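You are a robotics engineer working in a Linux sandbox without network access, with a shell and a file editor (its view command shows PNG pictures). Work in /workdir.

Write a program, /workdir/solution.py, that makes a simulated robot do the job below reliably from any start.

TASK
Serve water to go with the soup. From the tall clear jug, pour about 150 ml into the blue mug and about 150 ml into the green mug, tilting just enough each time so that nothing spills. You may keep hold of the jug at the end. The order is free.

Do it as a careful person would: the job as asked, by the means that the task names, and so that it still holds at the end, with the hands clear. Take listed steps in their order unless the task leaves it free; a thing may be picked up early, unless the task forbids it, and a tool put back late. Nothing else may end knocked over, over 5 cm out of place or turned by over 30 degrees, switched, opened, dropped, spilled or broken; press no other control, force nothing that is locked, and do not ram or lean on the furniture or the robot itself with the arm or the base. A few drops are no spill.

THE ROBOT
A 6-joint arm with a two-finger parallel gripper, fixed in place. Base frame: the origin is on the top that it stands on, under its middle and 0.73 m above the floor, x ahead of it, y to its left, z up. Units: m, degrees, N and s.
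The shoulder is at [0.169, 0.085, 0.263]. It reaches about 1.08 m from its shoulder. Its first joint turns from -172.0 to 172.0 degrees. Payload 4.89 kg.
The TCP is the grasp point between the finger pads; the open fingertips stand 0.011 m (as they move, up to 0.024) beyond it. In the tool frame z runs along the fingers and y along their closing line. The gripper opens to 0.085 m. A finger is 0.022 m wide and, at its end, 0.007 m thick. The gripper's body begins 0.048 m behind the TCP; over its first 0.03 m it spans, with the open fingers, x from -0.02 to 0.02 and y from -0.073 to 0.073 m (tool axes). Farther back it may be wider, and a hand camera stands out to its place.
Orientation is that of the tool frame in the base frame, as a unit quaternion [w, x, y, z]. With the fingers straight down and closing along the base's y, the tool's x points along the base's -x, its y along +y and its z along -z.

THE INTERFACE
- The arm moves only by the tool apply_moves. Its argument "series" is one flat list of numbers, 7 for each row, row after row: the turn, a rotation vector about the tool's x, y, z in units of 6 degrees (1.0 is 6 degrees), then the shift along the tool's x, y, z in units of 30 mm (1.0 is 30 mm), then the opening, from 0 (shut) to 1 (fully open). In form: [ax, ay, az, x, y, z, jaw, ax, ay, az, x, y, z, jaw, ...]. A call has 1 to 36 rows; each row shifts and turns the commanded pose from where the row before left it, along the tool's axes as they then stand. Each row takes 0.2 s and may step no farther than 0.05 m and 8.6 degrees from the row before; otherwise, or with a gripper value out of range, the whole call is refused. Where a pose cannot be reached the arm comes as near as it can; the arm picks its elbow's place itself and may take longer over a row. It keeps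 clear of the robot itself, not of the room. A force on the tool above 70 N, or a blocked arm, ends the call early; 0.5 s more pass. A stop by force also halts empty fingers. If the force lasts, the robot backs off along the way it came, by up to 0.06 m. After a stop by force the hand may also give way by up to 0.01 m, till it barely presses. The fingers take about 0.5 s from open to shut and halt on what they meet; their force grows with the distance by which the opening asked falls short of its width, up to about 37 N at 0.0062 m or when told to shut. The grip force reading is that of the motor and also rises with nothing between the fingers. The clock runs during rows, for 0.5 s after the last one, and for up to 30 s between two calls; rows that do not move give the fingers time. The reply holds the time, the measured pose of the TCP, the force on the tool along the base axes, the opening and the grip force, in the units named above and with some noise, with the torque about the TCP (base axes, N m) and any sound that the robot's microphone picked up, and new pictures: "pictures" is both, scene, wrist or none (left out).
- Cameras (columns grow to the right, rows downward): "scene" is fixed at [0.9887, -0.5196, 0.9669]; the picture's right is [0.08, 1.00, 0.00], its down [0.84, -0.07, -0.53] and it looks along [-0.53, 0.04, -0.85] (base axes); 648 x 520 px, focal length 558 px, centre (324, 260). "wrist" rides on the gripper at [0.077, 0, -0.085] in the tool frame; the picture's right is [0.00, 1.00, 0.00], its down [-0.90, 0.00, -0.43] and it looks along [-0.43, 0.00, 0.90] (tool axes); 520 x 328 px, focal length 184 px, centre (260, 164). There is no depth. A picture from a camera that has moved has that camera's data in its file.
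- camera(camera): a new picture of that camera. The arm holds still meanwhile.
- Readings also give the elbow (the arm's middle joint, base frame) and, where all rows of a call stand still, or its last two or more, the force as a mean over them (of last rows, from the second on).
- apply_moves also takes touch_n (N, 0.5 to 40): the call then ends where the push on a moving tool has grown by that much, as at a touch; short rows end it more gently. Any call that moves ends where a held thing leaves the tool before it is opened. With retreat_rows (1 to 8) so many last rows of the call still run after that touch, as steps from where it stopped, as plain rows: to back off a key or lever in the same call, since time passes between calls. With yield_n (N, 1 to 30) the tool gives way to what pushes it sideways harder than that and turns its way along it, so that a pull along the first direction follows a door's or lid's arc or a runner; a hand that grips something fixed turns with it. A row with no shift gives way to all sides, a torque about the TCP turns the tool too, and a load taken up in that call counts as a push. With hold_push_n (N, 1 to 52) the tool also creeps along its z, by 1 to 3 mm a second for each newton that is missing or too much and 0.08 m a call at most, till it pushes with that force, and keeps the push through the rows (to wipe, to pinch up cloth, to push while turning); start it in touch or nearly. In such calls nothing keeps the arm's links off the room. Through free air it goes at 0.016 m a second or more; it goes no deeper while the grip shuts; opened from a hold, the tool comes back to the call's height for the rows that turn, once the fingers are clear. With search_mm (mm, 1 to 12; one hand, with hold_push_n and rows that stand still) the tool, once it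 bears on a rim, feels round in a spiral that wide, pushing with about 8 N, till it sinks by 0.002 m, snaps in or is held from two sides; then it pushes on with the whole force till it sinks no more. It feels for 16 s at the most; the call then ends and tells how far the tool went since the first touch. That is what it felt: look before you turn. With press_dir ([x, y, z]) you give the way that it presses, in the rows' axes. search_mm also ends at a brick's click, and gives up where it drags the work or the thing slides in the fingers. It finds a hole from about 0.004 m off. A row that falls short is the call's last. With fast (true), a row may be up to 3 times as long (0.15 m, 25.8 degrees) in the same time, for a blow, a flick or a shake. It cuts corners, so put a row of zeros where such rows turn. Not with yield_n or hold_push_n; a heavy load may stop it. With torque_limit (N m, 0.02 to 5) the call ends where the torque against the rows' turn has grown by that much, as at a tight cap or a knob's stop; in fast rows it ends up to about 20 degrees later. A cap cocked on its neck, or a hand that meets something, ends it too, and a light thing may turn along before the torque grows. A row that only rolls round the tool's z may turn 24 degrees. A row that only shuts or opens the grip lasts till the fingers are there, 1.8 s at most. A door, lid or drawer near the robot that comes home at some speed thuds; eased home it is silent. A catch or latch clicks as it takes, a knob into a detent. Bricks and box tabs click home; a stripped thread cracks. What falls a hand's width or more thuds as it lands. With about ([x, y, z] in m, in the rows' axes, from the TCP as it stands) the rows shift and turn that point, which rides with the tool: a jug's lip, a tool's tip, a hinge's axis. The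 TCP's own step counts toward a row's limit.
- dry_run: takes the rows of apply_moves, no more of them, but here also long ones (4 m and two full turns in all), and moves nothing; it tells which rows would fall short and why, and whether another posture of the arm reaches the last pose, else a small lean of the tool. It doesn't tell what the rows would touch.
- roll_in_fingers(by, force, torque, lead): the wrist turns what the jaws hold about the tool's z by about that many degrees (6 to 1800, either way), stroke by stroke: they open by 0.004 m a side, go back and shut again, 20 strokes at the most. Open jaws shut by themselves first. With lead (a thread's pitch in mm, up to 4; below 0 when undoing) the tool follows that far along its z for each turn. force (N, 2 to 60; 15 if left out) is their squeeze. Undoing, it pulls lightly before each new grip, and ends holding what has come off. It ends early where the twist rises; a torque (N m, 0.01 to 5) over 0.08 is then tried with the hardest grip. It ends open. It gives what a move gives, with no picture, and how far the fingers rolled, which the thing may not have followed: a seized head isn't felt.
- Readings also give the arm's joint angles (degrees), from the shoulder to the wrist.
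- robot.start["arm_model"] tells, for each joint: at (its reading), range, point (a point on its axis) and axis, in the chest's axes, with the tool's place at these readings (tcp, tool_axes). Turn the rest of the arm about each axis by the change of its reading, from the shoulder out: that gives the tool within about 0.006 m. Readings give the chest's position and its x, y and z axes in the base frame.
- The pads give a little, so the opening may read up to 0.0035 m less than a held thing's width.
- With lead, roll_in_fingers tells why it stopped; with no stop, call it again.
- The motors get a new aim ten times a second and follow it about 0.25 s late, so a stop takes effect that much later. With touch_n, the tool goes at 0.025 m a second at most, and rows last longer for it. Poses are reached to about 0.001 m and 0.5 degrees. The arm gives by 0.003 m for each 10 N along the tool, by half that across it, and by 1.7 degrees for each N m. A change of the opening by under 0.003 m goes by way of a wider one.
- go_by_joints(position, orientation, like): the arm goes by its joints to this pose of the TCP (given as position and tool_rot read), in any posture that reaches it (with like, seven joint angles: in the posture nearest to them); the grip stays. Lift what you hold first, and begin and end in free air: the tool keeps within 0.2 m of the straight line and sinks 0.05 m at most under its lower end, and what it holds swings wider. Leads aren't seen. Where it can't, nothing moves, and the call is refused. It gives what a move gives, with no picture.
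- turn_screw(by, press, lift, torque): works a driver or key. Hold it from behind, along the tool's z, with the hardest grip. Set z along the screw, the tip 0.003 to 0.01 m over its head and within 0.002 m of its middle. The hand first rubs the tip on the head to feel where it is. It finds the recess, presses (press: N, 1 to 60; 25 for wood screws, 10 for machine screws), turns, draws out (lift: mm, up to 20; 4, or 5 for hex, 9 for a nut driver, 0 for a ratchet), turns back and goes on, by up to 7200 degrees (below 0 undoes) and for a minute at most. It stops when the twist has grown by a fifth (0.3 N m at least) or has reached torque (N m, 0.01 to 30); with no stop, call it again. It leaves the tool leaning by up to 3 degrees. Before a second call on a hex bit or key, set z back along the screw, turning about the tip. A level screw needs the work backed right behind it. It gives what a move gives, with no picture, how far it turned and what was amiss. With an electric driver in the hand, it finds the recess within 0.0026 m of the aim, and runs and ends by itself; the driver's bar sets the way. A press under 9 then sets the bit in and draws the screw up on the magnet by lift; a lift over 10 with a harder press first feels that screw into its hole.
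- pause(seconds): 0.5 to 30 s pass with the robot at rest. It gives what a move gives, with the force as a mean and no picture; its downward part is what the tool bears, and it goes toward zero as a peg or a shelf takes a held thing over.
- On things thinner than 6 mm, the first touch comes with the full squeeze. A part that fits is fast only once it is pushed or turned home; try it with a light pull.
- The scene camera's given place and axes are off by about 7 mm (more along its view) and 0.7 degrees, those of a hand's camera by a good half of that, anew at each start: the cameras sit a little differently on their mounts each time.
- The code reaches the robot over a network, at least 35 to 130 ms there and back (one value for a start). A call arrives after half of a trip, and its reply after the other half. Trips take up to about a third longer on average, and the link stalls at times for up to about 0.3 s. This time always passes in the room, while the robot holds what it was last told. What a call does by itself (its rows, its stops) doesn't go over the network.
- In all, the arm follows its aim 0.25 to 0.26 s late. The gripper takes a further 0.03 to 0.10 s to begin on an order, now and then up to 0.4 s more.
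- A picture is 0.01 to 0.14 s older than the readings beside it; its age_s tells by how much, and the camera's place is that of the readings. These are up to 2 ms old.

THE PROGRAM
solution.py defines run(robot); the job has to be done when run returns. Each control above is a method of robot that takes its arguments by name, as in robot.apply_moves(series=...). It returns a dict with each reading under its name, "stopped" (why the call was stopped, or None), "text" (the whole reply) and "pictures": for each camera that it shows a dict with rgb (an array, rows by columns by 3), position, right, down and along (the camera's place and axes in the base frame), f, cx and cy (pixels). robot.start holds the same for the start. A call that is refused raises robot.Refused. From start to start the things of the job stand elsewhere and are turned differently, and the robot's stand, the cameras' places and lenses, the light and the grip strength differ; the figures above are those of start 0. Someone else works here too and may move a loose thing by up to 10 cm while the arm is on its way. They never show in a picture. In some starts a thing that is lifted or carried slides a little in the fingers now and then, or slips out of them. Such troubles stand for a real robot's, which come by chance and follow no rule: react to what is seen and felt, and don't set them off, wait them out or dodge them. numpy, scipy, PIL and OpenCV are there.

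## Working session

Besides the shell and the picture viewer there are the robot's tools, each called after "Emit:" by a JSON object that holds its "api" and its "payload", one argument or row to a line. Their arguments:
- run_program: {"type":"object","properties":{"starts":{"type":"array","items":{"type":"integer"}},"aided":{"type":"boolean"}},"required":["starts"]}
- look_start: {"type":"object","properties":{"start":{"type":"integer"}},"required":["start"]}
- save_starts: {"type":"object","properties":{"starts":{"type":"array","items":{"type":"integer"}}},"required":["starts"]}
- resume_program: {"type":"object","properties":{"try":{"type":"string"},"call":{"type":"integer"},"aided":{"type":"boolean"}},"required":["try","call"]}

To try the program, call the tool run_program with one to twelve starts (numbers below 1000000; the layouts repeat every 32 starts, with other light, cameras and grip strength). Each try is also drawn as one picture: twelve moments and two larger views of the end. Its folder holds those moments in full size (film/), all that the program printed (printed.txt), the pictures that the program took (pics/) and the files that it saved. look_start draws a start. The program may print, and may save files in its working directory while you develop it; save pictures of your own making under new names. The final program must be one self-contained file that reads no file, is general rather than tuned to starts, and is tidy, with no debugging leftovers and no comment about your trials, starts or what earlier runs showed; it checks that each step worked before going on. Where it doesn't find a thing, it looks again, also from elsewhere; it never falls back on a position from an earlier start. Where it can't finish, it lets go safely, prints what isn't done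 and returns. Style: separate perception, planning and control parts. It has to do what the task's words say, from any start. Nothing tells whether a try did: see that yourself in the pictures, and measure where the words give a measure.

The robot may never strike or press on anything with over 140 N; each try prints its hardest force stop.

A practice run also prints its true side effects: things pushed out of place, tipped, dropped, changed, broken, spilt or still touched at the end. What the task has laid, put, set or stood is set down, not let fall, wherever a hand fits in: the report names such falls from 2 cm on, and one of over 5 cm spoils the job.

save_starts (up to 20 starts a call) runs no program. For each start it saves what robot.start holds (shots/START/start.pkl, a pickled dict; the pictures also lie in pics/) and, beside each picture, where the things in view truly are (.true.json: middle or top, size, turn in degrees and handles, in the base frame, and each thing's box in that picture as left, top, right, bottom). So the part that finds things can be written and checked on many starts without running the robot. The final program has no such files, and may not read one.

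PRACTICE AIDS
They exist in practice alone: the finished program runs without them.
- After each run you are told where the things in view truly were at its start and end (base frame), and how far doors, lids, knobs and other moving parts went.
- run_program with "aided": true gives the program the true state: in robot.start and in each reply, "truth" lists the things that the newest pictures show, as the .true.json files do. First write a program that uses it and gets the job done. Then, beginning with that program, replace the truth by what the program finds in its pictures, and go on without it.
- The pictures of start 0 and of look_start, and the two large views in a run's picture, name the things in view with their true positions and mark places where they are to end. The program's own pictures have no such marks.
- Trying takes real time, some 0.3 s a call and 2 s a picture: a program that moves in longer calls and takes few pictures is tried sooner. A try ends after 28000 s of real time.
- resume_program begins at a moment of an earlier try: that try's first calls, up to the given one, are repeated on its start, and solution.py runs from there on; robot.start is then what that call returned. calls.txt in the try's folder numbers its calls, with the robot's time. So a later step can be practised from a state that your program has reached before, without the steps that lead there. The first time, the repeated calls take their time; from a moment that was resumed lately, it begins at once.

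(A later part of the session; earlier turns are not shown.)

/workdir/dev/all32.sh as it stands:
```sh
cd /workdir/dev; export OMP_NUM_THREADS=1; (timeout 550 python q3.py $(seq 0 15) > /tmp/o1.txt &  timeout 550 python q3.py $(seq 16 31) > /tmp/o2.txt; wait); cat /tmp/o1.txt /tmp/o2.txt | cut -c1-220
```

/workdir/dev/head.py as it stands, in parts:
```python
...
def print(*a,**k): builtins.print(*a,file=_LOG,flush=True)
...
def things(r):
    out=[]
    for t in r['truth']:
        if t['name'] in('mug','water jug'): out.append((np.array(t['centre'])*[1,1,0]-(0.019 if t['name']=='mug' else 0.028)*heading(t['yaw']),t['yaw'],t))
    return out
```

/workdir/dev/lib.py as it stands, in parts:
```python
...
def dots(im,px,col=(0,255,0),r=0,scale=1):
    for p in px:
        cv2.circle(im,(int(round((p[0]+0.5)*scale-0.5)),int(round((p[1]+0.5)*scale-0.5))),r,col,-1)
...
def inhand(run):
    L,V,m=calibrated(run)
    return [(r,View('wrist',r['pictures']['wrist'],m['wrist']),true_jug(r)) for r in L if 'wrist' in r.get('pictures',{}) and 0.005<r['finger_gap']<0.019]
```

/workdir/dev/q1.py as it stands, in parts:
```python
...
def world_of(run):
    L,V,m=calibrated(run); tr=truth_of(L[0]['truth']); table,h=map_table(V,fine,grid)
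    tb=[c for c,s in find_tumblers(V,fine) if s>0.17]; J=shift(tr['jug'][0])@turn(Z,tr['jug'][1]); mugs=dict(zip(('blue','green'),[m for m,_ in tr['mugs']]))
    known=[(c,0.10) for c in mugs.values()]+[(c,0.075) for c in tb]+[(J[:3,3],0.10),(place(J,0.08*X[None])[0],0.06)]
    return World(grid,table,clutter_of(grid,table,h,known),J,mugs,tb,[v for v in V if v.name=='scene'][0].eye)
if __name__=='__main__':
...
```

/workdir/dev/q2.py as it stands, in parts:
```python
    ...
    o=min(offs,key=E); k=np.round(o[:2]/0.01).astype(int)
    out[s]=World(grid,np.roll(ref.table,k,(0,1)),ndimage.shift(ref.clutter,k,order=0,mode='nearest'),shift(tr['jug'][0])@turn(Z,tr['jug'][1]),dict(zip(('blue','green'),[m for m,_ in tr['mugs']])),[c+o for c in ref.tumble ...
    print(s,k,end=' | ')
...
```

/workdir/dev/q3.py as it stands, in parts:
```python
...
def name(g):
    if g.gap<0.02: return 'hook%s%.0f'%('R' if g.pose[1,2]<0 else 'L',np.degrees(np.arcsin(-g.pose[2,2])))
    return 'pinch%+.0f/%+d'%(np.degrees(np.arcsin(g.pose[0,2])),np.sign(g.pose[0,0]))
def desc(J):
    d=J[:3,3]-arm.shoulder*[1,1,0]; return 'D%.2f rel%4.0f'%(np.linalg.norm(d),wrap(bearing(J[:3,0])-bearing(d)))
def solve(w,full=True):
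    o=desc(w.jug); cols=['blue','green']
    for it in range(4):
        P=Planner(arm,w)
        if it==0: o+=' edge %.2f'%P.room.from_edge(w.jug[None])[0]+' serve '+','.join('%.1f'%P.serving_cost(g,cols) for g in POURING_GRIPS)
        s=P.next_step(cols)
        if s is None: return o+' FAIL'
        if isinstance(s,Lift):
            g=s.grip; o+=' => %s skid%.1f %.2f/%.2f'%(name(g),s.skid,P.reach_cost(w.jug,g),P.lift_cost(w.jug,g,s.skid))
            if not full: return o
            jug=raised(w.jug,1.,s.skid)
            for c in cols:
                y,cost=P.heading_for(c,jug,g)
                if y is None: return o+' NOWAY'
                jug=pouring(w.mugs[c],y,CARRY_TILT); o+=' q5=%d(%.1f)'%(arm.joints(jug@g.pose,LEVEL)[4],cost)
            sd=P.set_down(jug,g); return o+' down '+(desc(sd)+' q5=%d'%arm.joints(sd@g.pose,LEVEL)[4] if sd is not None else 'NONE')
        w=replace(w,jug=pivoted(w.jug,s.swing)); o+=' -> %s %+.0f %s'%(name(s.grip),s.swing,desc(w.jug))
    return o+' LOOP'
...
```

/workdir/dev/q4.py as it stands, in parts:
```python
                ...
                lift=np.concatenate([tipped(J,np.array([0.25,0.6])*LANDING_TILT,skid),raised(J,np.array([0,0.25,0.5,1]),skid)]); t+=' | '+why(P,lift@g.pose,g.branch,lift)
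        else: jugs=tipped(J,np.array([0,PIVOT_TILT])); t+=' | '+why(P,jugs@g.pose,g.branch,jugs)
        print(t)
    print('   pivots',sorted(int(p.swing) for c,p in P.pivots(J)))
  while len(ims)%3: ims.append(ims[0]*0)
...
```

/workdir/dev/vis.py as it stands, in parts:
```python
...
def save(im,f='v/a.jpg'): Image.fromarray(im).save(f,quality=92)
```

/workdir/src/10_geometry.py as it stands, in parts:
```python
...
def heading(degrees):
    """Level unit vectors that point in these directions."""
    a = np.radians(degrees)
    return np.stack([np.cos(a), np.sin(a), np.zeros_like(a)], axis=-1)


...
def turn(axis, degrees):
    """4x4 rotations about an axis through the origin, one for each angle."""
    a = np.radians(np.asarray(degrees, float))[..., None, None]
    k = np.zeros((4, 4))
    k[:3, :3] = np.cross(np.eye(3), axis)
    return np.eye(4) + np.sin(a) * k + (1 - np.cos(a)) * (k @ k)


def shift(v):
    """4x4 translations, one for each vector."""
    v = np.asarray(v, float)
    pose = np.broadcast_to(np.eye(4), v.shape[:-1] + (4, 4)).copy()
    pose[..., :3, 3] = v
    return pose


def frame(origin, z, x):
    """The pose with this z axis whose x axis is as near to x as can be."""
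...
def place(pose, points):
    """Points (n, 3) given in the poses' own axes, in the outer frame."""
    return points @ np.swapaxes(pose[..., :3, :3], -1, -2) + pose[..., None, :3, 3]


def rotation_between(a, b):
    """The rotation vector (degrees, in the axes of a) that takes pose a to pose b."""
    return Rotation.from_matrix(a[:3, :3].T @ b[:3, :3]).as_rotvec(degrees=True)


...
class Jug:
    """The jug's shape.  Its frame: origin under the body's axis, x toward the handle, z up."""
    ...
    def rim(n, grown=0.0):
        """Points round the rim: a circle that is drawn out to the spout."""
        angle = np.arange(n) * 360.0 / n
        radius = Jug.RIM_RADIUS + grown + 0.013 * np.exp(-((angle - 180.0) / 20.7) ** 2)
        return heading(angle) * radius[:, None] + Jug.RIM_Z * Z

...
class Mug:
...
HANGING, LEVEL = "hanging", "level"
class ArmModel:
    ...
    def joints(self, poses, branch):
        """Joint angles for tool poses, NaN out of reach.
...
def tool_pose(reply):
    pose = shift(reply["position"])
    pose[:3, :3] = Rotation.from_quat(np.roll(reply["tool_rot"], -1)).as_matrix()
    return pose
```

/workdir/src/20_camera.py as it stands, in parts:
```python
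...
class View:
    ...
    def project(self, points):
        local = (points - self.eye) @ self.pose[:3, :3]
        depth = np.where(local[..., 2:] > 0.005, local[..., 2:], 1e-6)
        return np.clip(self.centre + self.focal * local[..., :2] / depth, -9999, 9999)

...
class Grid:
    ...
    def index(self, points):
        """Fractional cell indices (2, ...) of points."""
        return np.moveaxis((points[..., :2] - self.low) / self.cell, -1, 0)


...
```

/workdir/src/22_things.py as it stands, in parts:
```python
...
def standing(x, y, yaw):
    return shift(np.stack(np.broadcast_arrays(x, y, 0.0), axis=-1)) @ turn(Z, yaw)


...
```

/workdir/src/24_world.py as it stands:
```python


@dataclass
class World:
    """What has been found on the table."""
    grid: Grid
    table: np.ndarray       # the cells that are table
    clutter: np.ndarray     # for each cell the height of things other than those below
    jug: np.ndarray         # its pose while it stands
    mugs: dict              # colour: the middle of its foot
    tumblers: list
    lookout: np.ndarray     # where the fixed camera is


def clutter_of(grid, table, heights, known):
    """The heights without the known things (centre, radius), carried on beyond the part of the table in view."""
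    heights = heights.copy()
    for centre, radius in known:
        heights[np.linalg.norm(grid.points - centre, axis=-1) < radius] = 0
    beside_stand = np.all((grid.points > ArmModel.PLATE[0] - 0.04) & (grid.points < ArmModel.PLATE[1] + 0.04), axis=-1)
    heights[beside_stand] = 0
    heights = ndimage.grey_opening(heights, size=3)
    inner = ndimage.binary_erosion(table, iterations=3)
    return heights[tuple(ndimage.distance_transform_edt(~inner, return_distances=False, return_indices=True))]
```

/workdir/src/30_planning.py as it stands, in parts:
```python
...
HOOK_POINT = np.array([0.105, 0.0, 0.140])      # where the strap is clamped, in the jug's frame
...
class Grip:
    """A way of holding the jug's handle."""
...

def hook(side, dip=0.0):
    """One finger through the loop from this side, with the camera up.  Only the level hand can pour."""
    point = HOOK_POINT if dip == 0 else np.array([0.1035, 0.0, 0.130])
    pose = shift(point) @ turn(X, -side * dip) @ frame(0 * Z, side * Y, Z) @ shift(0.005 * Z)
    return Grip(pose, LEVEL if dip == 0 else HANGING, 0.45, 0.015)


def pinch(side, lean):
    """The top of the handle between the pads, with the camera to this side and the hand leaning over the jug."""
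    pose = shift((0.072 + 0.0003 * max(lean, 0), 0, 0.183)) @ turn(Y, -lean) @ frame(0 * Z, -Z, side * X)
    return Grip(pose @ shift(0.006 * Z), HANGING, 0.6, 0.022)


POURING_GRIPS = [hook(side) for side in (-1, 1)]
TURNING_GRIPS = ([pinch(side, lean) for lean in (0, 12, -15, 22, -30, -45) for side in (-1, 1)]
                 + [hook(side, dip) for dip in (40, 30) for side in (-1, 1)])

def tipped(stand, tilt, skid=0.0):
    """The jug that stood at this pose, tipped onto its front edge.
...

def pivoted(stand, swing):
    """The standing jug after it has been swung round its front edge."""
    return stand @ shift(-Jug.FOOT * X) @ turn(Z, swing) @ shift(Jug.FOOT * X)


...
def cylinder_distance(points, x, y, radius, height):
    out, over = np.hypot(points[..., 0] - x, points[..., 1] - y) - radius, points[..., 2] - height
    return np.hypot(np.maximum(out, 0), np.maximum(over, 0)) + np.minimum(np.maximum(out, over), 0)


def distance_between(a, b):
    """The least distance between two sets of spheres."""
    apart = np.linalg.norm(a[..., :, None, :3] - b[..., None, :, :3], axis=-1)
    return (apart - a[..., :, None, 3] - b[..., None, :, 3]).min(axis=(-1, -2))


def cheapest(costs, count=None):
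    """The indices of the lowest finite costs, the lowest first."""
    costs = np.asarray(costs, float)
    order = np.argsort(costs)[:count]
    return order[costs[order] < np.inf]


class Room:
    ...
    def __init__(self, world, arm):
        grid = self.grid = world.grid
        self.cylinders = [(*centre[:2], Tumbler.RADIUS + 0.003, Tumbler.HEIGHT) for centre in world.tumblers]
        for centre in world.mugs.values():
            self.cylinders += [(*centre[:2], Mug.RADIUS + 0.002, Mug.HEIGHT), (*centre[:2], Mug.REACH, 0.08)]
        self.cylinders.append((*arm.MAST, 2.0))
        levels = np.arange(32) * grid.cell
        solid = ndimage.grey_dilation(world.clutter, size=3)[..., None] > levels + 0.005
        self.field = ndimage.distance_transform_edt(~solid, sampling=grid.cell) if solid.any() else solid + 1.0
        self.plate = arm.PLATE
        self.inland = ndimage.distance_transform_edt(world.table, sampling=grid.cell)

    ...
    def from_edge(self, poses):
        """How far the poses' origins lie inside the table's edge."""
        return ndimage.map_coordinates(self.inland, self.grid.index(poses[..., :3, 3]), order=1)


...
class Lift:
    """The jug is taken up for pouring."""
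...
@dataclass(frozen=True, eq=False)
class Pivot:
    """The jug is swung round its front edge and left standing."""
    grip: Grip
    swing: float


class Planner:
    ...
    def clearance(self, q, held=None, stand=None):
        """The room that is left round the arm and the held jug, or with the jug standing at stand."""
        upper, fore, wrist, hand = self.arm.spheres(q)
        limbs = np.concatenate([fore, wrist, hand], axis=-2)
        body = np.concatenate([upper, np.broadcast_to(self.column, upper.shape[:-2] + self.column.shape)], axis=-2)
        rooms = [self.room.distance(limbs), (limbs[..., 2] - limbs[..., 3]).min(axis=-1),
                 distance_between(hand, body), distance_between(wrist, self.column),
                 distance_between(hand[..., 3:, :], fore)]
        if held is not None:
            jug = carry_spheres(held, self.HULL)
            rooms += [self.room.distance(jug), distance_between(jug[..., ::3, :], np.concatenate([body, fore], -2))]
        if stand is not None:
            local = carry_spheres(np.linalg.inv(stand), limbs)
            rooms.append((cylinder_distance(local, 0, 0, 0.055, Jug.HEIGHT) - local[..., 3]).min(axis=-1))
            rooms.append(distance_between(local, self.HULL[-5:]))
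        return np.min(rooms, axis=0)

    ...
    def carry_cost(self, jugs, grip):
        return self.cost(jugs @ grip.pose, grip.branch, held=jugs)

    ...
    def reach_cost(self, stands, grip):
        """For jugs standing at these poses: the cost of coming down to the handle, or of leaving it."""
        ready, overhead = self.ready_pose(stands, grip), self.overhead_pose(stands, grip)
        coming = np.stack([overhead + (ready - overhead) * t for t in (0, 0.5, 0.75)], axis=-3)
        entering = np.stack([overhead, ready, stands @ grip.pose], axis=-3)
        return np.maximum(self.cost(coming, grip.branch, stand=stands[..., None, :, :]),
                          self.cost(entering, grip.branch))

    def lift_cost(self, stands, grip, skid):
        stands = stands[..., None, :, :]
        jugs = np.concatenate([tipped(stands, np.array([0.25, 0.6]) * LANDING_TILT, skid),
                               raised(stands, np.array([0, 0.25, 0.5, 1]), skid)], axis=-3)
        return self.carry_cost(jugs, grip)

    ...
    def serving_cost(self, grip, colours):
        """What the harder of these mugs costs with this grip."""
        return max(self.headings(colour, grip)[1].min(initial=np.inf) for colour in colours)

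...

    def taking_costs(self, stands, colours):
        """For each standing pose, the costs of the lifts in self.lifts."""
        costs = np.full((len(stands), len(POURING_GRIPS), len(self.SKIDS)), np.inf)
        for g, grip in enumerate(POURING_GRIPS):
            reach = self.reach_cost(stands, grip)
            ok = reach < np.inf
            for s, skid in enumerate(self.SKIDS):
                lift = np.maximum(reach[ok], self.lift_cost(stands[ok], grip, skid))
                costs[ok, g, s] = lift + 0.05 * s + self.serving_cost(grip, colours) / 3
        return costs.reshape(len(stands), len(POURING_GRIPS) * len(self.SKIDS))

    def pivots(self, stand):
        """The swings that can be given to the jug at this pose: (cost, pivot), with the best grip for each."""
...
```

View /workdir/v/a.jpg

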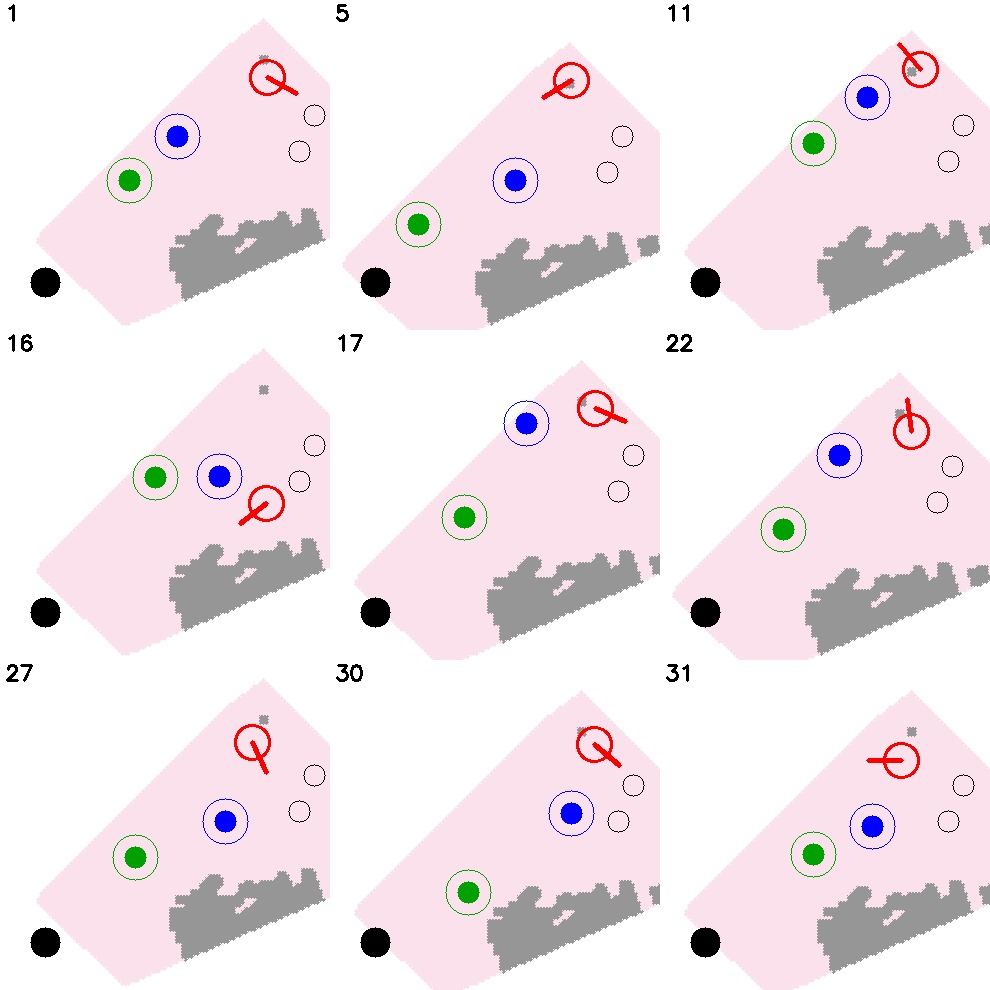

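```bash
cd /workdir && python - <<'E'
s=open('src/24_world.py').read()
s=s.replace("    tumblers: list\n","    handles: dict           # colour: the direction of its handle, where that is known\n    tumblers: list\n")
s=s.replace("""    heights = ndimage.grey_opening(heights, size=3)
    inner = ndimage.binary_erosion(table, iterations=3)
""","""    heights = ndimage.grey_opening(heights, size=3)
    inner = ndimage.binary_erosion(table, iterations=3)
    parts, _ = ndimage.label((heights > 0) & inner)
    heights[(parts > 0) & (np.bincount(parts.ravel())[parts] * grid.cell ** 2 < 0.05 ** 2)] = 0
""")
open('src/24_world.py','w').write(s)
s=open('src/30_planning.py').read()
s=s.replace("""        for centre in world.mugs.values():
            self.cylinders += [(*centre[:2], Mug.RADIUS + 0.002, Mug.HEIGHT), (*centre[:2], Mug.REACH, 0.08)]
""","""        for colour, centre in world.mugs.items():
            yaw = world.handles.get(colour)
            handle = (centre, Mug.REACH) if yaw is None else (centre + (Mug.REACH - 0.024) * heading(yaw), 0.026)
            self.cylinders += [(*centre[:2], Mug.RADIUS + 0.002, Mug.HEIGHT), (*handle[0][:2], handle[1], 0.08)]
""")
s=s.replace("""            rooms.append((cylinder_distance(local, 0, 0, 0.055, Jug.HEIGHT) - local[..., 3]).min(axis=-1))
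            rooms.append(distance_between(local, self.HULL[-5:]))
""","""            body = (cylinder_distance(local, 0, 0, 0.055, Jug.HEIGHT) - local[..., 3]).min(axis=-1)
            rooms.append(2.5 * np.minimum(body, distance_between(local, self.HULL[-5:])))  # its place is well known
""")
open('src/30_planning.py','w').write(s)
for f,a,b in (('dev/q1.py',"J,mugs,tb,","J,mugs,dict(zip(mugs,[y for _,y in tr['mugs']])),tb,"),('dev/q2.py',"tr['mugs']])),[c+o","tr['mugs']])),dict(zip(('blue','green'),[y for _,y in tr['mugs']])),[c+o")):
    s=open(f).read(); assert a in s; open(f,'w').write(s.replace(a,b))
E
cd dev; python q1.py >/dev/null; python q2.py >/dev/null 2>&1; bash all32.sh
```

```text
 0 D0.89 rel  16 edge 0.15 serve 0.0,0.1 -> pinch+22/-1 +50 D0.86 rel  64 => hookR-0 skid0.5 0.00/0.00 q5=-112(0.2) q5=-116(0.5) down D0.75 rel  89 q5=-88 2s
 1 D1.01 rel -72 edge 0.13 serve 0.0,0.3 -> hookL40 -10 D1.00 rel -81 => hookL-0 skid0.5 0.00/0.00 q5=-18(0.2) q5=113(1.2) down D0.28 rel 102 q5=99 1s
 2 D0.89 rel 101 edge 0.16 serve 0.2,0.2 => hookR-0 skid0.5 0.00/0.00 q5=-113(0.2) q5=126(1.2) down D0.63 rel-144 q5=67 1s
 3 D0.89 rel  76 edge 0.19 serve 0.1,0.0 => hookR-0 skid0.5 0.00/0.00 q5=-52(0.2) q5=116(1.0) down D0.58 rel-151 q5=63 1s
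 4 D0.84 rel 105 edge 0.29 serve 0.0,0.0 -> pinch+0/-1 +10 D0.83 rel 116 => hookR-0 skid0.5 0.44/0.04 q5=-116(0.2) q5=-122(0.1) down D0.86 rel  63 q5=-122 2s
 5 D0.94 rel 165 edge 0.09 serve 0.8,0.0 -> pinch-15/+1 -10 D0.94 rel 155 => hookR-0 skid1.0 0.00/0.00 q5=-71(0.6) q5=136(1.7) down D0.45 rel  64 q5=-128 2s
 6 D0.96 rel  65 edge 0.14 serve 0.6,0.0 => hookR-0 skid0.5 0.06/0.00 q5=-116(0.3) q5=110(2.0) down D0.60 rel-145 q5=67 1s
 7 D0.77 rel 118 edge 0.30 serve 0.1,0.0 -> pinch+0/-1 -20 D0.79 rel  98 => hookR-0 skid0.5 0.00/0.00 q5=-123(0.2) q5=-120(0.2) down D0.79 rel  74 q5=-109 1s
 8 D0.79 rel 104 edge 0.27 serve 1.2,0.0 -> pinch+0/-1 -20 D0.81 rel  84 => hookR-0 skid0.5 0.00/0.01 q5=-18(0.2) q5=110(2.7) down D0.73 rel 109 q5=-57 2s
 9 D0.87 rel  31 edge 0.14 serve 0.1,0.8 -> pinch+22/-1 +30 D0.86 rel  60 => hookR-0 skid0.5 0.00/0.00 q5=-120(0.2) q5=-124(0.4) down D0.75 rel  74 q5=-109 2s
10 D0.82 rel-118 edge 0.13 serve 0.8,0.0 -> pinch+0/-1 +40 D0.85 rel -78 => hookL-0 skid0.5 0.00/0.00 q5=-19(0.1) q5=87(0.8) down D0.41 rel  88 q5=91 1s
11 D1.01 rel  86 edge 0.07 serve 0.0,0.0 FAIL 0s
12 D0.84 rel -36 edge 0.07 serve 0.0,1.3 -> pinch+12/-1 -40 D0.81 rel -75 => hookL-0 skid0.5 0.01/0.00 q5=-18(1.5) q5=28(0.7) down D0.60 rel -85 q5=-47 2s
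13 D0.85 rel  94 edge 0.24 serve 0.0,0.8 => hookR-0 skid0.5 0.43/0.00 q5=26(0.6) q5=30(0.1) down D0.50 rel  73 q5=-113 1s
14 D0.87 rel   9 edge 0.18 serve 0.0,0.1 -> pinch+22/-1 +60 D0.84 rel  66 => hookR-0 skid0.5 0.00/0.00 q5=-120(0.2) q5=-67(0.1) down D0.81 rel  63 q5=-122 1s
15 D0.73 rel -66 edge 0.15 serve 0.0,0.0 -> pinch+0/-1 -70 D0.68 rel-137 => hookL-0 skid0.5 0.18/0.00 q5=-24(0.2) q5=28(0.6) down D0.83 rel -76 q5=-49 1s
16 D0.82 rel-168 edge 0.28 serve 0.0,0.0 FAIL 2s
17 D1.00 rel -66 edge 0.08 serve 0.0,0.0 -> hookL40 -20 D0.98 rel -85 => hookL-0 skid0.5 0.05/0.00 q5=-39(0.1) q5=18(0.6) down D0.66 rel -16 q5=14 1s
18 D0.81 rel  15 edge 0.09 serve 0.8,0.6 -> pinch+0/-1 -60 D0.80 rel -41 => hookL-0 skid0.5 0.01/0.00 q5=-145(0.9) q5=72(0.9) down D0.77 rel -41 q5=-11 2s
19 D0.82 rel  47 edge 0.12 serve 0.3,0.0 -> pinch+0/-1 +20 D0.81 rel  67 => hookR-0 skid0.5 0.00/0.00 q5=-115(0.9) q5=95(0.9) down D0.79 rel  89 q5=-88 2s
20 D0.75 rel-159 edge 0.30 serve 0.1,0.0 -> pinch+0/-1 +20 D0.76 rel-138 => hookL-0 skid0.5 0.02/0.00 q5=-113(0.1) q5=100(0.9) down D0.50 rel  38 q5=58 2s
21 D0.79 rel  17 edge 0.12 serve 0.8,0.0 -> pinch+0/-1 -70 D0.78 rel -49 => hookL-0 skid0.5 0.11/0.00 q5=-15(0.1) q5=49(0.6) down D0.75 rel -31 q5=-1 1s
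22 D0.91 rel  55 edge 0.11 serve 0.8,0.0 => hookR-0 skid0.0 0.07/0.06 q5=-121(0.2) q5=-130(1.5) down D0.54 rel  73 q5=-112 1s
23 D0.82 rel-160 edge 0.31 serve 0.0,0.0 -> pinch+22/+1 -140 D0.89 rel  56 => hookR-0 skid0.0 0.00/0.01 q5=-115(0.2) q5=-119(0.1) down D0.86 rel  78 q5=-103 1s
24 D0.70 rel 159 edge 0.13 serve 0.0,0.0 -> pinch+0/+1 +80 D0.72 rel-116 => hookL-0 skid0.5 0.00/0.00 q5=-30(0.1) q5=99(0.9) down D0.45 rel  77 q5=84 1s
25 D0.77 rel -92 edge 0.06 serve 1.6,0.1 -> pinch+0/-1 +10 D0.78 rel -82 => hookL-0 skid0.5 0.27/0.00 q5=20(0.5) q5=107(0.4) down D0.62 rel  -1 q5=27 2s
26 D0.93 rel 117 edge 0.17 serve 0.0,0.0 -> pinch-30/-1 +30 D0.91 rel 148 => hookR-0 skid0.5 0.03/0.00 q5=-92(0.2) q5=-120(0.1) down D0.81 rel  78 q5=-103 2s
27 D0.96 rel-108 edge 0.15 serve 0.0,0.0 => hookL-0 skid0.5 0.08/0.00 q5=-18(0.2) q5=90(0.8) down D0.28 rel 102 q5=99 0s
28 D0.74 rel -19 edge 0.06 serve 1.4,0.0 -> pinch+0/-1 -70 D0.69 rel -86 => hookL-0 skid0.5 0.01/0.00 q5=-108(0.2) q5=38(0.7) down D0.54 rel   3 q5=33 1s
29 D0.82 rel  79 edge 0.23 serve 0.0,0.8 -> pinch+0/-1 -20 D0.83 rel  60 => hookR-0 skid0.5 0.31/0.00 q5=-122(0.2) q5=-28(0.2) down D0.45 rel  73 q5=-114 1s
30 D0.98 rel -81 edge 0.10 serve 1.1,0.0 FAIL 0s
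31 D0.89 rel 137 edge 0.16 serve 0.0,0.0 -> pinch-30/-1 -30 D0.91 rel 106 => hookR-0 skid0.5 0.00/0.00 q5=-115(0.1) q5=-115(0.2) down D0.83 rel  74 q5=-108 1s
```

View /workdir/v/a.jpg

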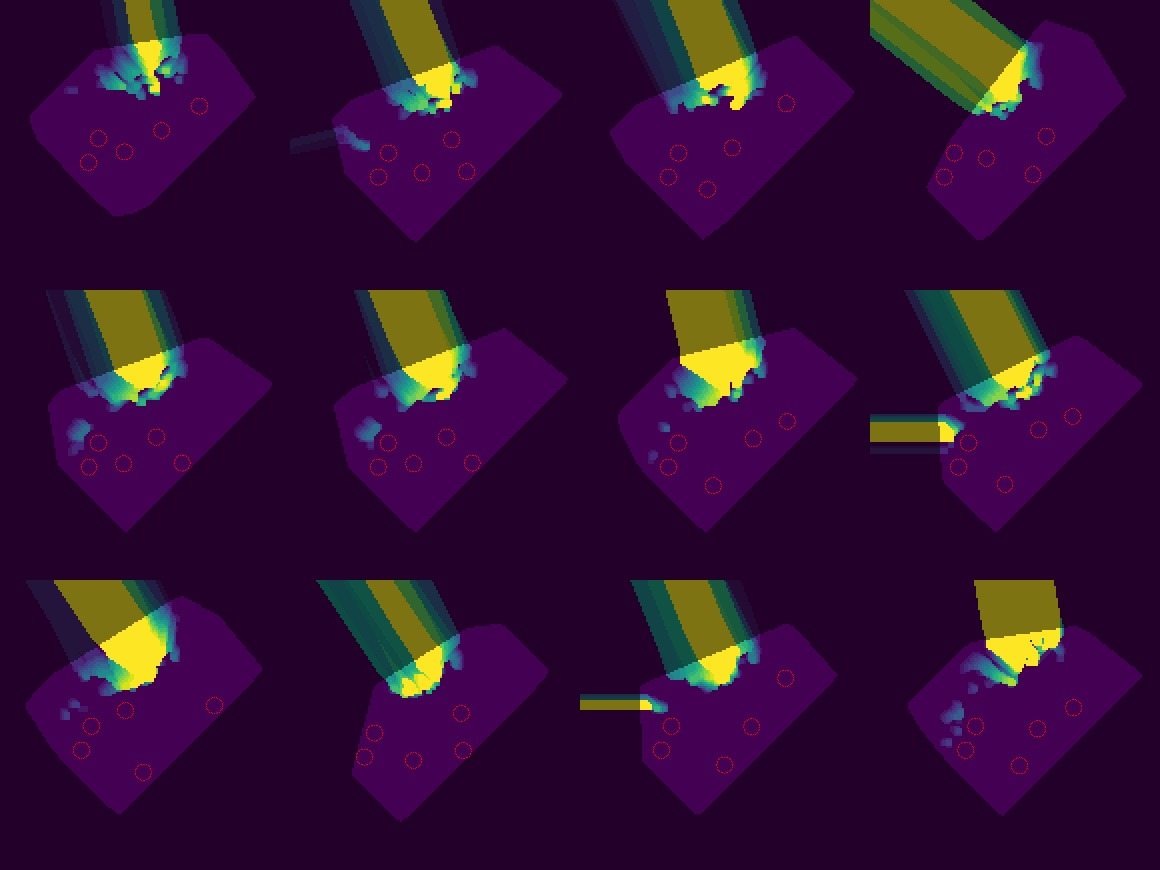

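```bash
cd /workdir && python - <<'E'
s=open('src/30_planning.py').read()
s=s[:s.index('def hook(side')]+'''def hook(side):
    """One finger through the loop from this side, the hand level and its camera up: firm enough to pour with."""
    return Grip(frame(HOOK_POINT, side * Y, Z) @ shift(0.005 * Z), LEVEL, 0.45, 0.015)


def dipped_hook(side, dip, camera):
    """The same from above at a slant, with the camera up or down: it reaches far, and over other things."""
    pose = shift((0.1035, 0, 0.130)) @ turn(X, -side * dip) @ frame(0 * Z, side * Y, camera * Z)
    return Grip(pose @ shift(-0.003 * Z), HANGING, 0.42, 0.015)


'''+s[s.index('def pinch(side'):]
s=s.replace("[hook(side, dip) for dip in (40, 30) for side in (-1, 1)])","[dipped_hook(side, dip, camera) for dip, camera in ((40, 1), (42, -1), (30, 1)) for side in (-1, 1)])")
s=s.replace('''class Pivot:
    """The jug is swung round its front edge and left standing."""
    grip: Grip
    swing: float
''','''class Shove:
    """The jug is tipped onto its front edge, swung round that edge or drawn back on it, and left standing."""
    grip: Grip
    swing: float
    pull: float
''')
s=s.replace('''def pivoted(stand, swing):
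    """The standing jug after it has been swung round its front edge."""
    return stand @ shift(-Jug.FOOT * X) @ turn(Z, swing) @ shift(Jug.FOOT * X)
''','''def shoved(stand, swing, pull):
    """The standing jug after it has been swung round its front edge and drawn toward its handle."""
    return stand @ shift(-Jug.FOOT * X) @ turn(Z, swing) @ shift((Jug.FOOT + np.asarray(pull))[..., None] * X)
''')
s=s[:s.index('    def taking_costs(')]+'''    def lifts(self, stands, colours):
        """For each standing pose: the cost of the best lift, and that lift."""
        lifts = [Lift(grip, skid) for grip in POURING_GRIPS for skid in self.SKIDS]
        reach = {grip: self.reach_cost(stands, grip) for grip in POURING_GRIPS}
        costs = np.full((len(lifts), len(stands)), np.inf)
        for k, lift in enumerate(lifts):
            ok = reach[lift.grip] < np.inf
            worst = np.maximum(reach[lift.grip][ok], self.lift_cost(stands[ok], lift.grip, lift.skid))
            costs[k, ok] = 2 * worst + 0.1 * self.SKIDS.index(lift.skid) + 0.6 * self.serving_cost(lift.grip, colours)
        return costs.min(axis=0), [lifts[k] for k in costs.argmin(axis=0)]

    def shoves(self, stand):
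        """The shoves that the jug at this pose can be given, each with its best grip: (cost, shove)."""
        legs = [np.linspace((0, 0), end, n) for end, n in (((200, 0), 21), ((-200, 0), 21), ((0, 0.16), 9))]
        grips = [(grip, self.reach_cost(stand, grip)) for grip in TURNING_GRIPS]
        safe_from_edge = min(0.085, self.room.from_edge(stand[None])[0] - 0.003)
        found = []
        for leg in legs:
            goals = shoved(stand, *leg.T)
            jugs = tipped(goals[:, None], np.array([0, SHOVE_TILT]))
            totals = np.full((len(grips), len(leg)), np.inf)
            for g, (grip, first) in enumerate(grips):
                if first == np.inf:
                    continue
                roll = self.arm.joints(jugs[:, 1] @ grip.pose, grip.branch)[:, 5]
                barred = (np.abs(np.diff(roll, prepend=roll[0])) > 150) | (self.room.from_edge(goals) < safe_from_edge)
                costs = np.maximum.accumulate(np.where(barred, np.inf, np.maximum(first, self.carry_cost(jugs, grip))))
                ok = costs < np.inf
                totals[g, ok] = np.maximum(costs[ok], self.reach_cost(goals[ok], grip)) + 0.015 * g
            efforts = 0.6 + totals.min(axis=0) + np.abs(leg) @ (1 / 400, 3.0)
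            found += [(efforts[k], Shove(TURNING_GRIPS[totals[:, k].argmin()], *leg[k])) for k in cheapest(efforts) if k]
        return found

    def next_step(self, colours):
        """A Lift, or the first of the Shoves that lead to one, or None."""
        (least,), (step,) = self.lifts(self.world.jug[None], colours)
        fringe, tried = [(0.0, self.world.jug, None)], []
        while fringe and len(tried) < (6 if least < np.inf else 60):
            spent, stand, first = fringe.pop(int(np.argmin([node[0] for node in fringe])))
            outline = place(stand, np.array([-Jug.FOOT * X, 0.03 * X]))
            if spent + 0.6 >= least or any(np.abs(outline - other).max() < 0.03 for other in tried):
                continue
            tried.append(outline)
            for cost, shove in self.shoves(stand):
                fringe.append((spent + cost, shoved(stand, shove.swing, shove.pull), first or shove))
            fresh = [node for node in fringe if node[0] < least]
        return step if least < np.inf else None
'''
s=s.replace('''            for cost, shove in self.shoves(stand):
                fringe.append((spent + cost, shoved(stand, shove.swing, shove.pull), first or shove))
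            fresh = [node for node in fringe if node[0] < least]
''','''            nodes = [(spent + cost, shoved(stand, shove.swing, shove.pull), first or shove)
                     for cost, shove in self.shoves(stand)]
            rests = self.lifts(np.reshape([node[1] for node in nodes], (-1, 4, 4)), colours)[0]
            for (cost, _, shove), rest in zip(nodes, rests):
                if cost + rest < least:
                    least, step = cost + rest, shove
            fringe += nodes
''')
s=s.replace('PIVOT_TILT','SHOVE_TILT')
open('src/30_planning.py','w').write(s)
s=open('dev/q3.py').read()
s=s.replace("pivoted(w.jug,s.swing)); o+=' -> %s %+.0f %s'%(name(s.grip),s.swing,desc(w.jug))","shoved(w.jug,s.swing,s.pull)); o+=' -> %s %+.0f/%.2f %s'%(name(s.grip),s.swing,s.pull,desc(w.jug))").replace("np.degrees(np.arcsin(-g.pose[2,2])))","np.degrees(np.arcsin(-g.pose[2,2])))+('' if g.pose[2,0]>0 else 'f')").replace('range(4)','range(5)')
open('dev/q3.py','w').write(s)
s=open('dev/q4.py').read()
s=s.replace('PIVOT_TILT','SHOVE_TILT').replace("sorted(int(p.swing) for c,p in P.pivots(J))","sorted(int(p.swing) or float(p.pull) for c,p in P.shoves(J))")
open('dev/q4.py','w').write(s)
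E
bash dev/all32.sh | cut -c1-5,20-200
```

```text
 0 D0ge 0.15 serve 0.0,0.1 -> pinch+22/-1 +50/0.00 D0.86 rel  64 => hookR-0 skid0.5 0.00/0.00 q5=-112(0.2) q5=-116(0.5) down D0.75 rel  89 q5=-88 2s
 1 D1ge 0.13 serve 0.0,0.3 -> hookL42f -10/0.00 D1.00 rel -81 => hookL-0 skid0.5 0.00/0.00 q5=-18(0.2) q5=113(1.2) down D0.28 rel 102 q5=99 1s
 2 D0ge 0.16 serve 0.2,0.2 => hookR-0 skid0.5 0.00/0.00 q5=-113(0.2) q5=126(1.2) down D0.63 rel-144 q5=67 1s
 3 D0ge 0.19 serve 0.1,0.0 => hookR-0 skid0.5 0.00/0.00 q5=-52(0.2) q5=116(1.0) down D0.58 rel-151 q5=63 1s
 4 D0ge 0.29 serve 0.0,0.0 -> pinch+0/-1 +10/0.00 D0.83 rel 116 => hookR-0 skid0.5 0.44/0.04 q5=-116(0.2) q5=-122(0.1) down D0.86 rel  63 q5=-122 6s
 5 D0ge 0.09 serve 0.8,0.0 -> pinch-15/+1 -10/0.00 D0.94 rel 155 => hookR-0 skid1.0 0.00/0.00 q5=-71(0.6) q5=136(1.7) down D0.45 rel  64 q5=-128 2s
 6 D0ge 0.14 serve 0.6,0.0 => hookR-0 skid0.5 0.06/0.00 q5=-116(0.3) q5=110(2.0) down D0.60 rel-145 q5=67 1s
 7 D0ge 0.30 serve 0.1,0.0 -> pinch+0/-1 -20/0.00 D0.79 rel  98 => hookR-0 skid0.5 0.00/0.00 q5=-123(0.2) q5=-120(0.2) down D0.79 rel  74 q5=-109 2s
 8 D0ge 0.27 serve 1.2,0.0 -> pinch+0/-1 -20/0.00 D0.81 rel  84 => hookR-0 skid0.5 0.00/0.01 q5=-18(0.2) q5=110(2.7) down D0.73 rel 109 q5=-57 5s
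 9 D0ge 0.14 serve 0.1,0.8 -> pinch+22/-1 +30/0.00 D0.86 rel  60 => hookR-0 skid0.5 0.00/0.00 q5=-120(0.2) q5=-124(0.4) down D0.75 rel  74 q5=-109 1s
10 D0ge 0.13 serve 0.8,0.0 -> pinch+0/-1 +40/0.00 D0.85 rel -78 => hookL-0 skid0.5 0.00/0.00 q5=-19(0.1) q5=87(0.8) down D0.41 rel  88 q5=91 2s
11 D1ge 0.07 serve 0.0,0.0 -> hookR42f +0/0.04 D1.01 rel  84 => hookR-0 skid0.5 0.01/0.01 q5=-31(0.2) q5=-64(0.1) down D0.48 rel  66 q5=-124 2s
12 D0ge 0.07 serve 0.0,1.3 -> pinch+12/-1 -40/0.00 D0.81 rel -75 => hookL-0 skid0.5 0.01/0.00 q5=-18(1.5) q5=28(0.7) down D0.60 rel -85 q5=-47 5s
13 D0ge 0.24 serve 0.0,0.8 => hookR-0 skid0.5 0.43/0.00 q5=26(0.6) q5=30(0.1) down D0.50 rel  73 q5=-113 3s
14 D0ge 0.18 serve 0.0,0.1 -> pinch+22/-1 +60/0.00 D0.84 rel  66 => hookR-0 skid0.5 0.00/0.00 q5=-120(0.2) q5=-67(0.1) down D0.81 rel  63 q5=-122 2s
15 D0ge 0.15 serve 0.0,0.0 -> pinch+0/-1 -70/0.00 D0.68 rel-137 => hookL-0 skid0.5 0.18/0.00 q5=-24(0.2) q5=28(0.6) down D0.83 rel -76 q5=-49 2s
16 D0ge 0.28 serve 0.0,0.0 FAIL 5s
17 D1ge 0.08 serve 0.0,0.0 -> hookL42f -30/0.00 D0.98 rel -96 => hookL-0 skid0.5 0.00/0.00 q5=-49(0.1) q5=18(0.6) down D0.66 rel -16 q5=14 1s
18 D0ge 0.09 serve 0.8,0.6 -> pinch+0/-1 -60/0.00 D0.80 rel -41 => hookL-0 skid0.5 0.01/0.00 q5=-145(0.9) q5=72(0.9) down D0.77 rel -41 q5=-11 2s
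19 D0ge 0.12 serve 0.3,0.0 -> pinch+0/-1 +20/0.00 D0.81 rel  67 => hookR-0 skid0.5 0.00/0.00 q5=-115(0.9) q5=95(0.9) down D0.79 rel  89 q5=-88 2s
20 D0ge 0.30 serve 0.1,0.0 -> pinch+0/-1 +20/0.00 D0.76 rel-138 => hookL-0 skid0.5 0.02/0.00 q5=-113(0.1) q5=100(0.9) down D0.50 rel  38 q5=58 3s
21 D0ge 0.12 serve 0.8,0.0 -> pinch+0/-1 -70/0.00 D0.78 rel -49 => hookL-0 skid0.5 0.11/0.00 q5=-15(0.1) q5=49(0.6) down D0.75 rel -31 q5=-1 1s
22 D0ge 0.11 serve 0.8,0.0 => hookR-0 skid0.0 0.07/0.06 q5=-121(0.2) q5=-130(1.5) down D0.54 rel  73 q5=-112 1s
23 D0ge 0.31 serve 0.0,0.0 -> pinch+22/+1 -140/0.00 D0.89 rel  56 => hookR-0 skid0.0 0.00/0.01 q5=-115(0.2) q5=-119(0.1) down D0.86 rel  78 q5=-103 5s
24 D0ge 0.13 serve 0.0,0.0 -> pinch+0/+1 +80/0.00 D0.72 rel-116 => hookL-0 skid0.5 0.00/0.00 q5=-30(0.1) q5=99(0.9) down D0.45 rel  77 q5=84 2s
25 D0ge 0.06 serve 1.6,0.1 -> pinch+0/-1 +0/0.08 D0.77 rel -86 => hookL-0 skid0.5 0.04/0.00 q5=20(0.6) q5=107(0.4) down D0.62 rel  -1 q5=27 2s
26 D0ge 0.17 serve 0.0,0.0 -> pinch-30/-1 +30/0.00 D0.91 rel 148 => hookR-0 skid0.5 0.03/0.00 q5=-92(0.2) q5=-120(0.1) down D0.81 rel  78 q5=-103 2s
27 D0ge 0.15 serve 0.0,0.0 => hookL-0 skid0.5 0.08/0.00 q5=-18(0.2) q5=90(0.8) down D0.28 rel 102 q5=99 1s
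28 D0ge 0.06 serve 1.4,0.0 -> pinch+0/-1 -70/0.00 D0.69 rel -86 => hookL-0 skid0.5 0.01/0.00 q5=-108(0.2) q5=38(0.7) down D0.54 rel   3 q5=33 3s
29 D0ge 0.23 serve 0.0,0.8 -> pinch+0/-1 +0/0.12 D0.85 rel  71 => hookR-0 skid0.5 0.00/0.00 q5=-122(0.1) q5=-28(0.2) down D0.45 rel  73 q5=-114 2s
30 D0ge 0.10 serve 1.1,0.0 -> hookL42f -50/0.00 D0.94 rel-132 => hookL-0 skid0.5 0.16/0.00 q5=-62(0.2) q5=53(0.7) down D0.52 rel  16 q5=42 1s
31 D0ge 0.16 serve 0.0,0.0 -> pinch-30/-1 -30/0.00 D0.91 rel 106 => hookR-0 skid0.5 0.00/0.00 q5=-115(0.1) q5=-115(0.2) down D0.83 rel  74 q5=-108 1s
```

```bash
cd /workdir/dev && cat > p8.py <<'E'
from lib import *
tiles=[]
for run in ['010_start35','010_start13','010_start45','010_start4']:
    S=inhand(run); print(run,len(S),[list(r['pictures']) for r,_,_ in S][-1])
    for r,v,J in (S[0],S[1],S[-1])[:3]:
        im=cv2.resize(np.uint8(v.rgb),None,fx=0.8,fy=0.8); dots(im,v.project(place(J,Jug.rim(24))),(0,255,0),1,0.8); tiles.append(im)
        H=np.linalg.inv(J)@tool_pose(r); print('  ',H[:3,3].round(3),rotation_between(hook(-1).pose,H).round(1),r['wrist_torque'],r['finger_gap'])
save(np.vstack([np.hstack(tiles[i:i+3]) for i in range(0,len(tiles),3)]),'../v/a.jpg')
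E
python p8.py
```

```text
010_start35 21 ['scene', 'wrist']
   [ 0.102 -0.006  0.128] [-0.3  0.1 -8.5] [-0.16, 0.29, -0.03] 0.0147
   [ 0.103 -0.013  0.141] [-3.   2.7 -3. ] [0.07, -0.48, 0.03] 0.0171
   [ 0.104 -0.025  0.142] [-0.7  3.1 -0.3] [-0.12, -0.66, 0.02] 0.0118
010_start13 21 ['scene', 'wrist']
   [ 0.102 -0.006  0.128] [ 0.1  0.2 -8.9] [-0.22, 0.48, -0.19] 0.0149
   [ 0.103 -0.008  0.13 ] [-1.4  0.1 -9.6] [0.2, -0.31, -0.03] 0.0149
   [ 0.106 -0.025  0.138] [ 3.2  0.3 -2.5] [-0.02, -0.7, 0.01] 0.0112
010_start45 21 ['scene', 'wrist']
   [ 0.102 -0.006  0.128] [-0.1  0.2 -8.6] [-0.15, 0.13, 0.0] 0.0148
   [ 0.103 -0.006  0.129] [  0.1  -0.  -11.2] [0.17, -0.31, -0.01] 0.0146
   [ 0.105 -0.011  0.139] [ 4.3 -3.2 -4.2] [0.11, -0.46, 0.01] 0.0171
010_start4 21 ['scene', 'wrist']
   [ 0.103 -0.007  0.134] [-0.3  0.4 -7.8] [0.24, -0.18, -0.04] 0.0151
   [ 0.103 -0.007  0.134] [-0.7 -0.4 -7.6] [0.2, -0.33, -0.01] 0.0151
   [ 0.104 -0.025  0.142] [-0.7  3.  -0.9] [0.12, -0.64, 0.0] 0.0117
```

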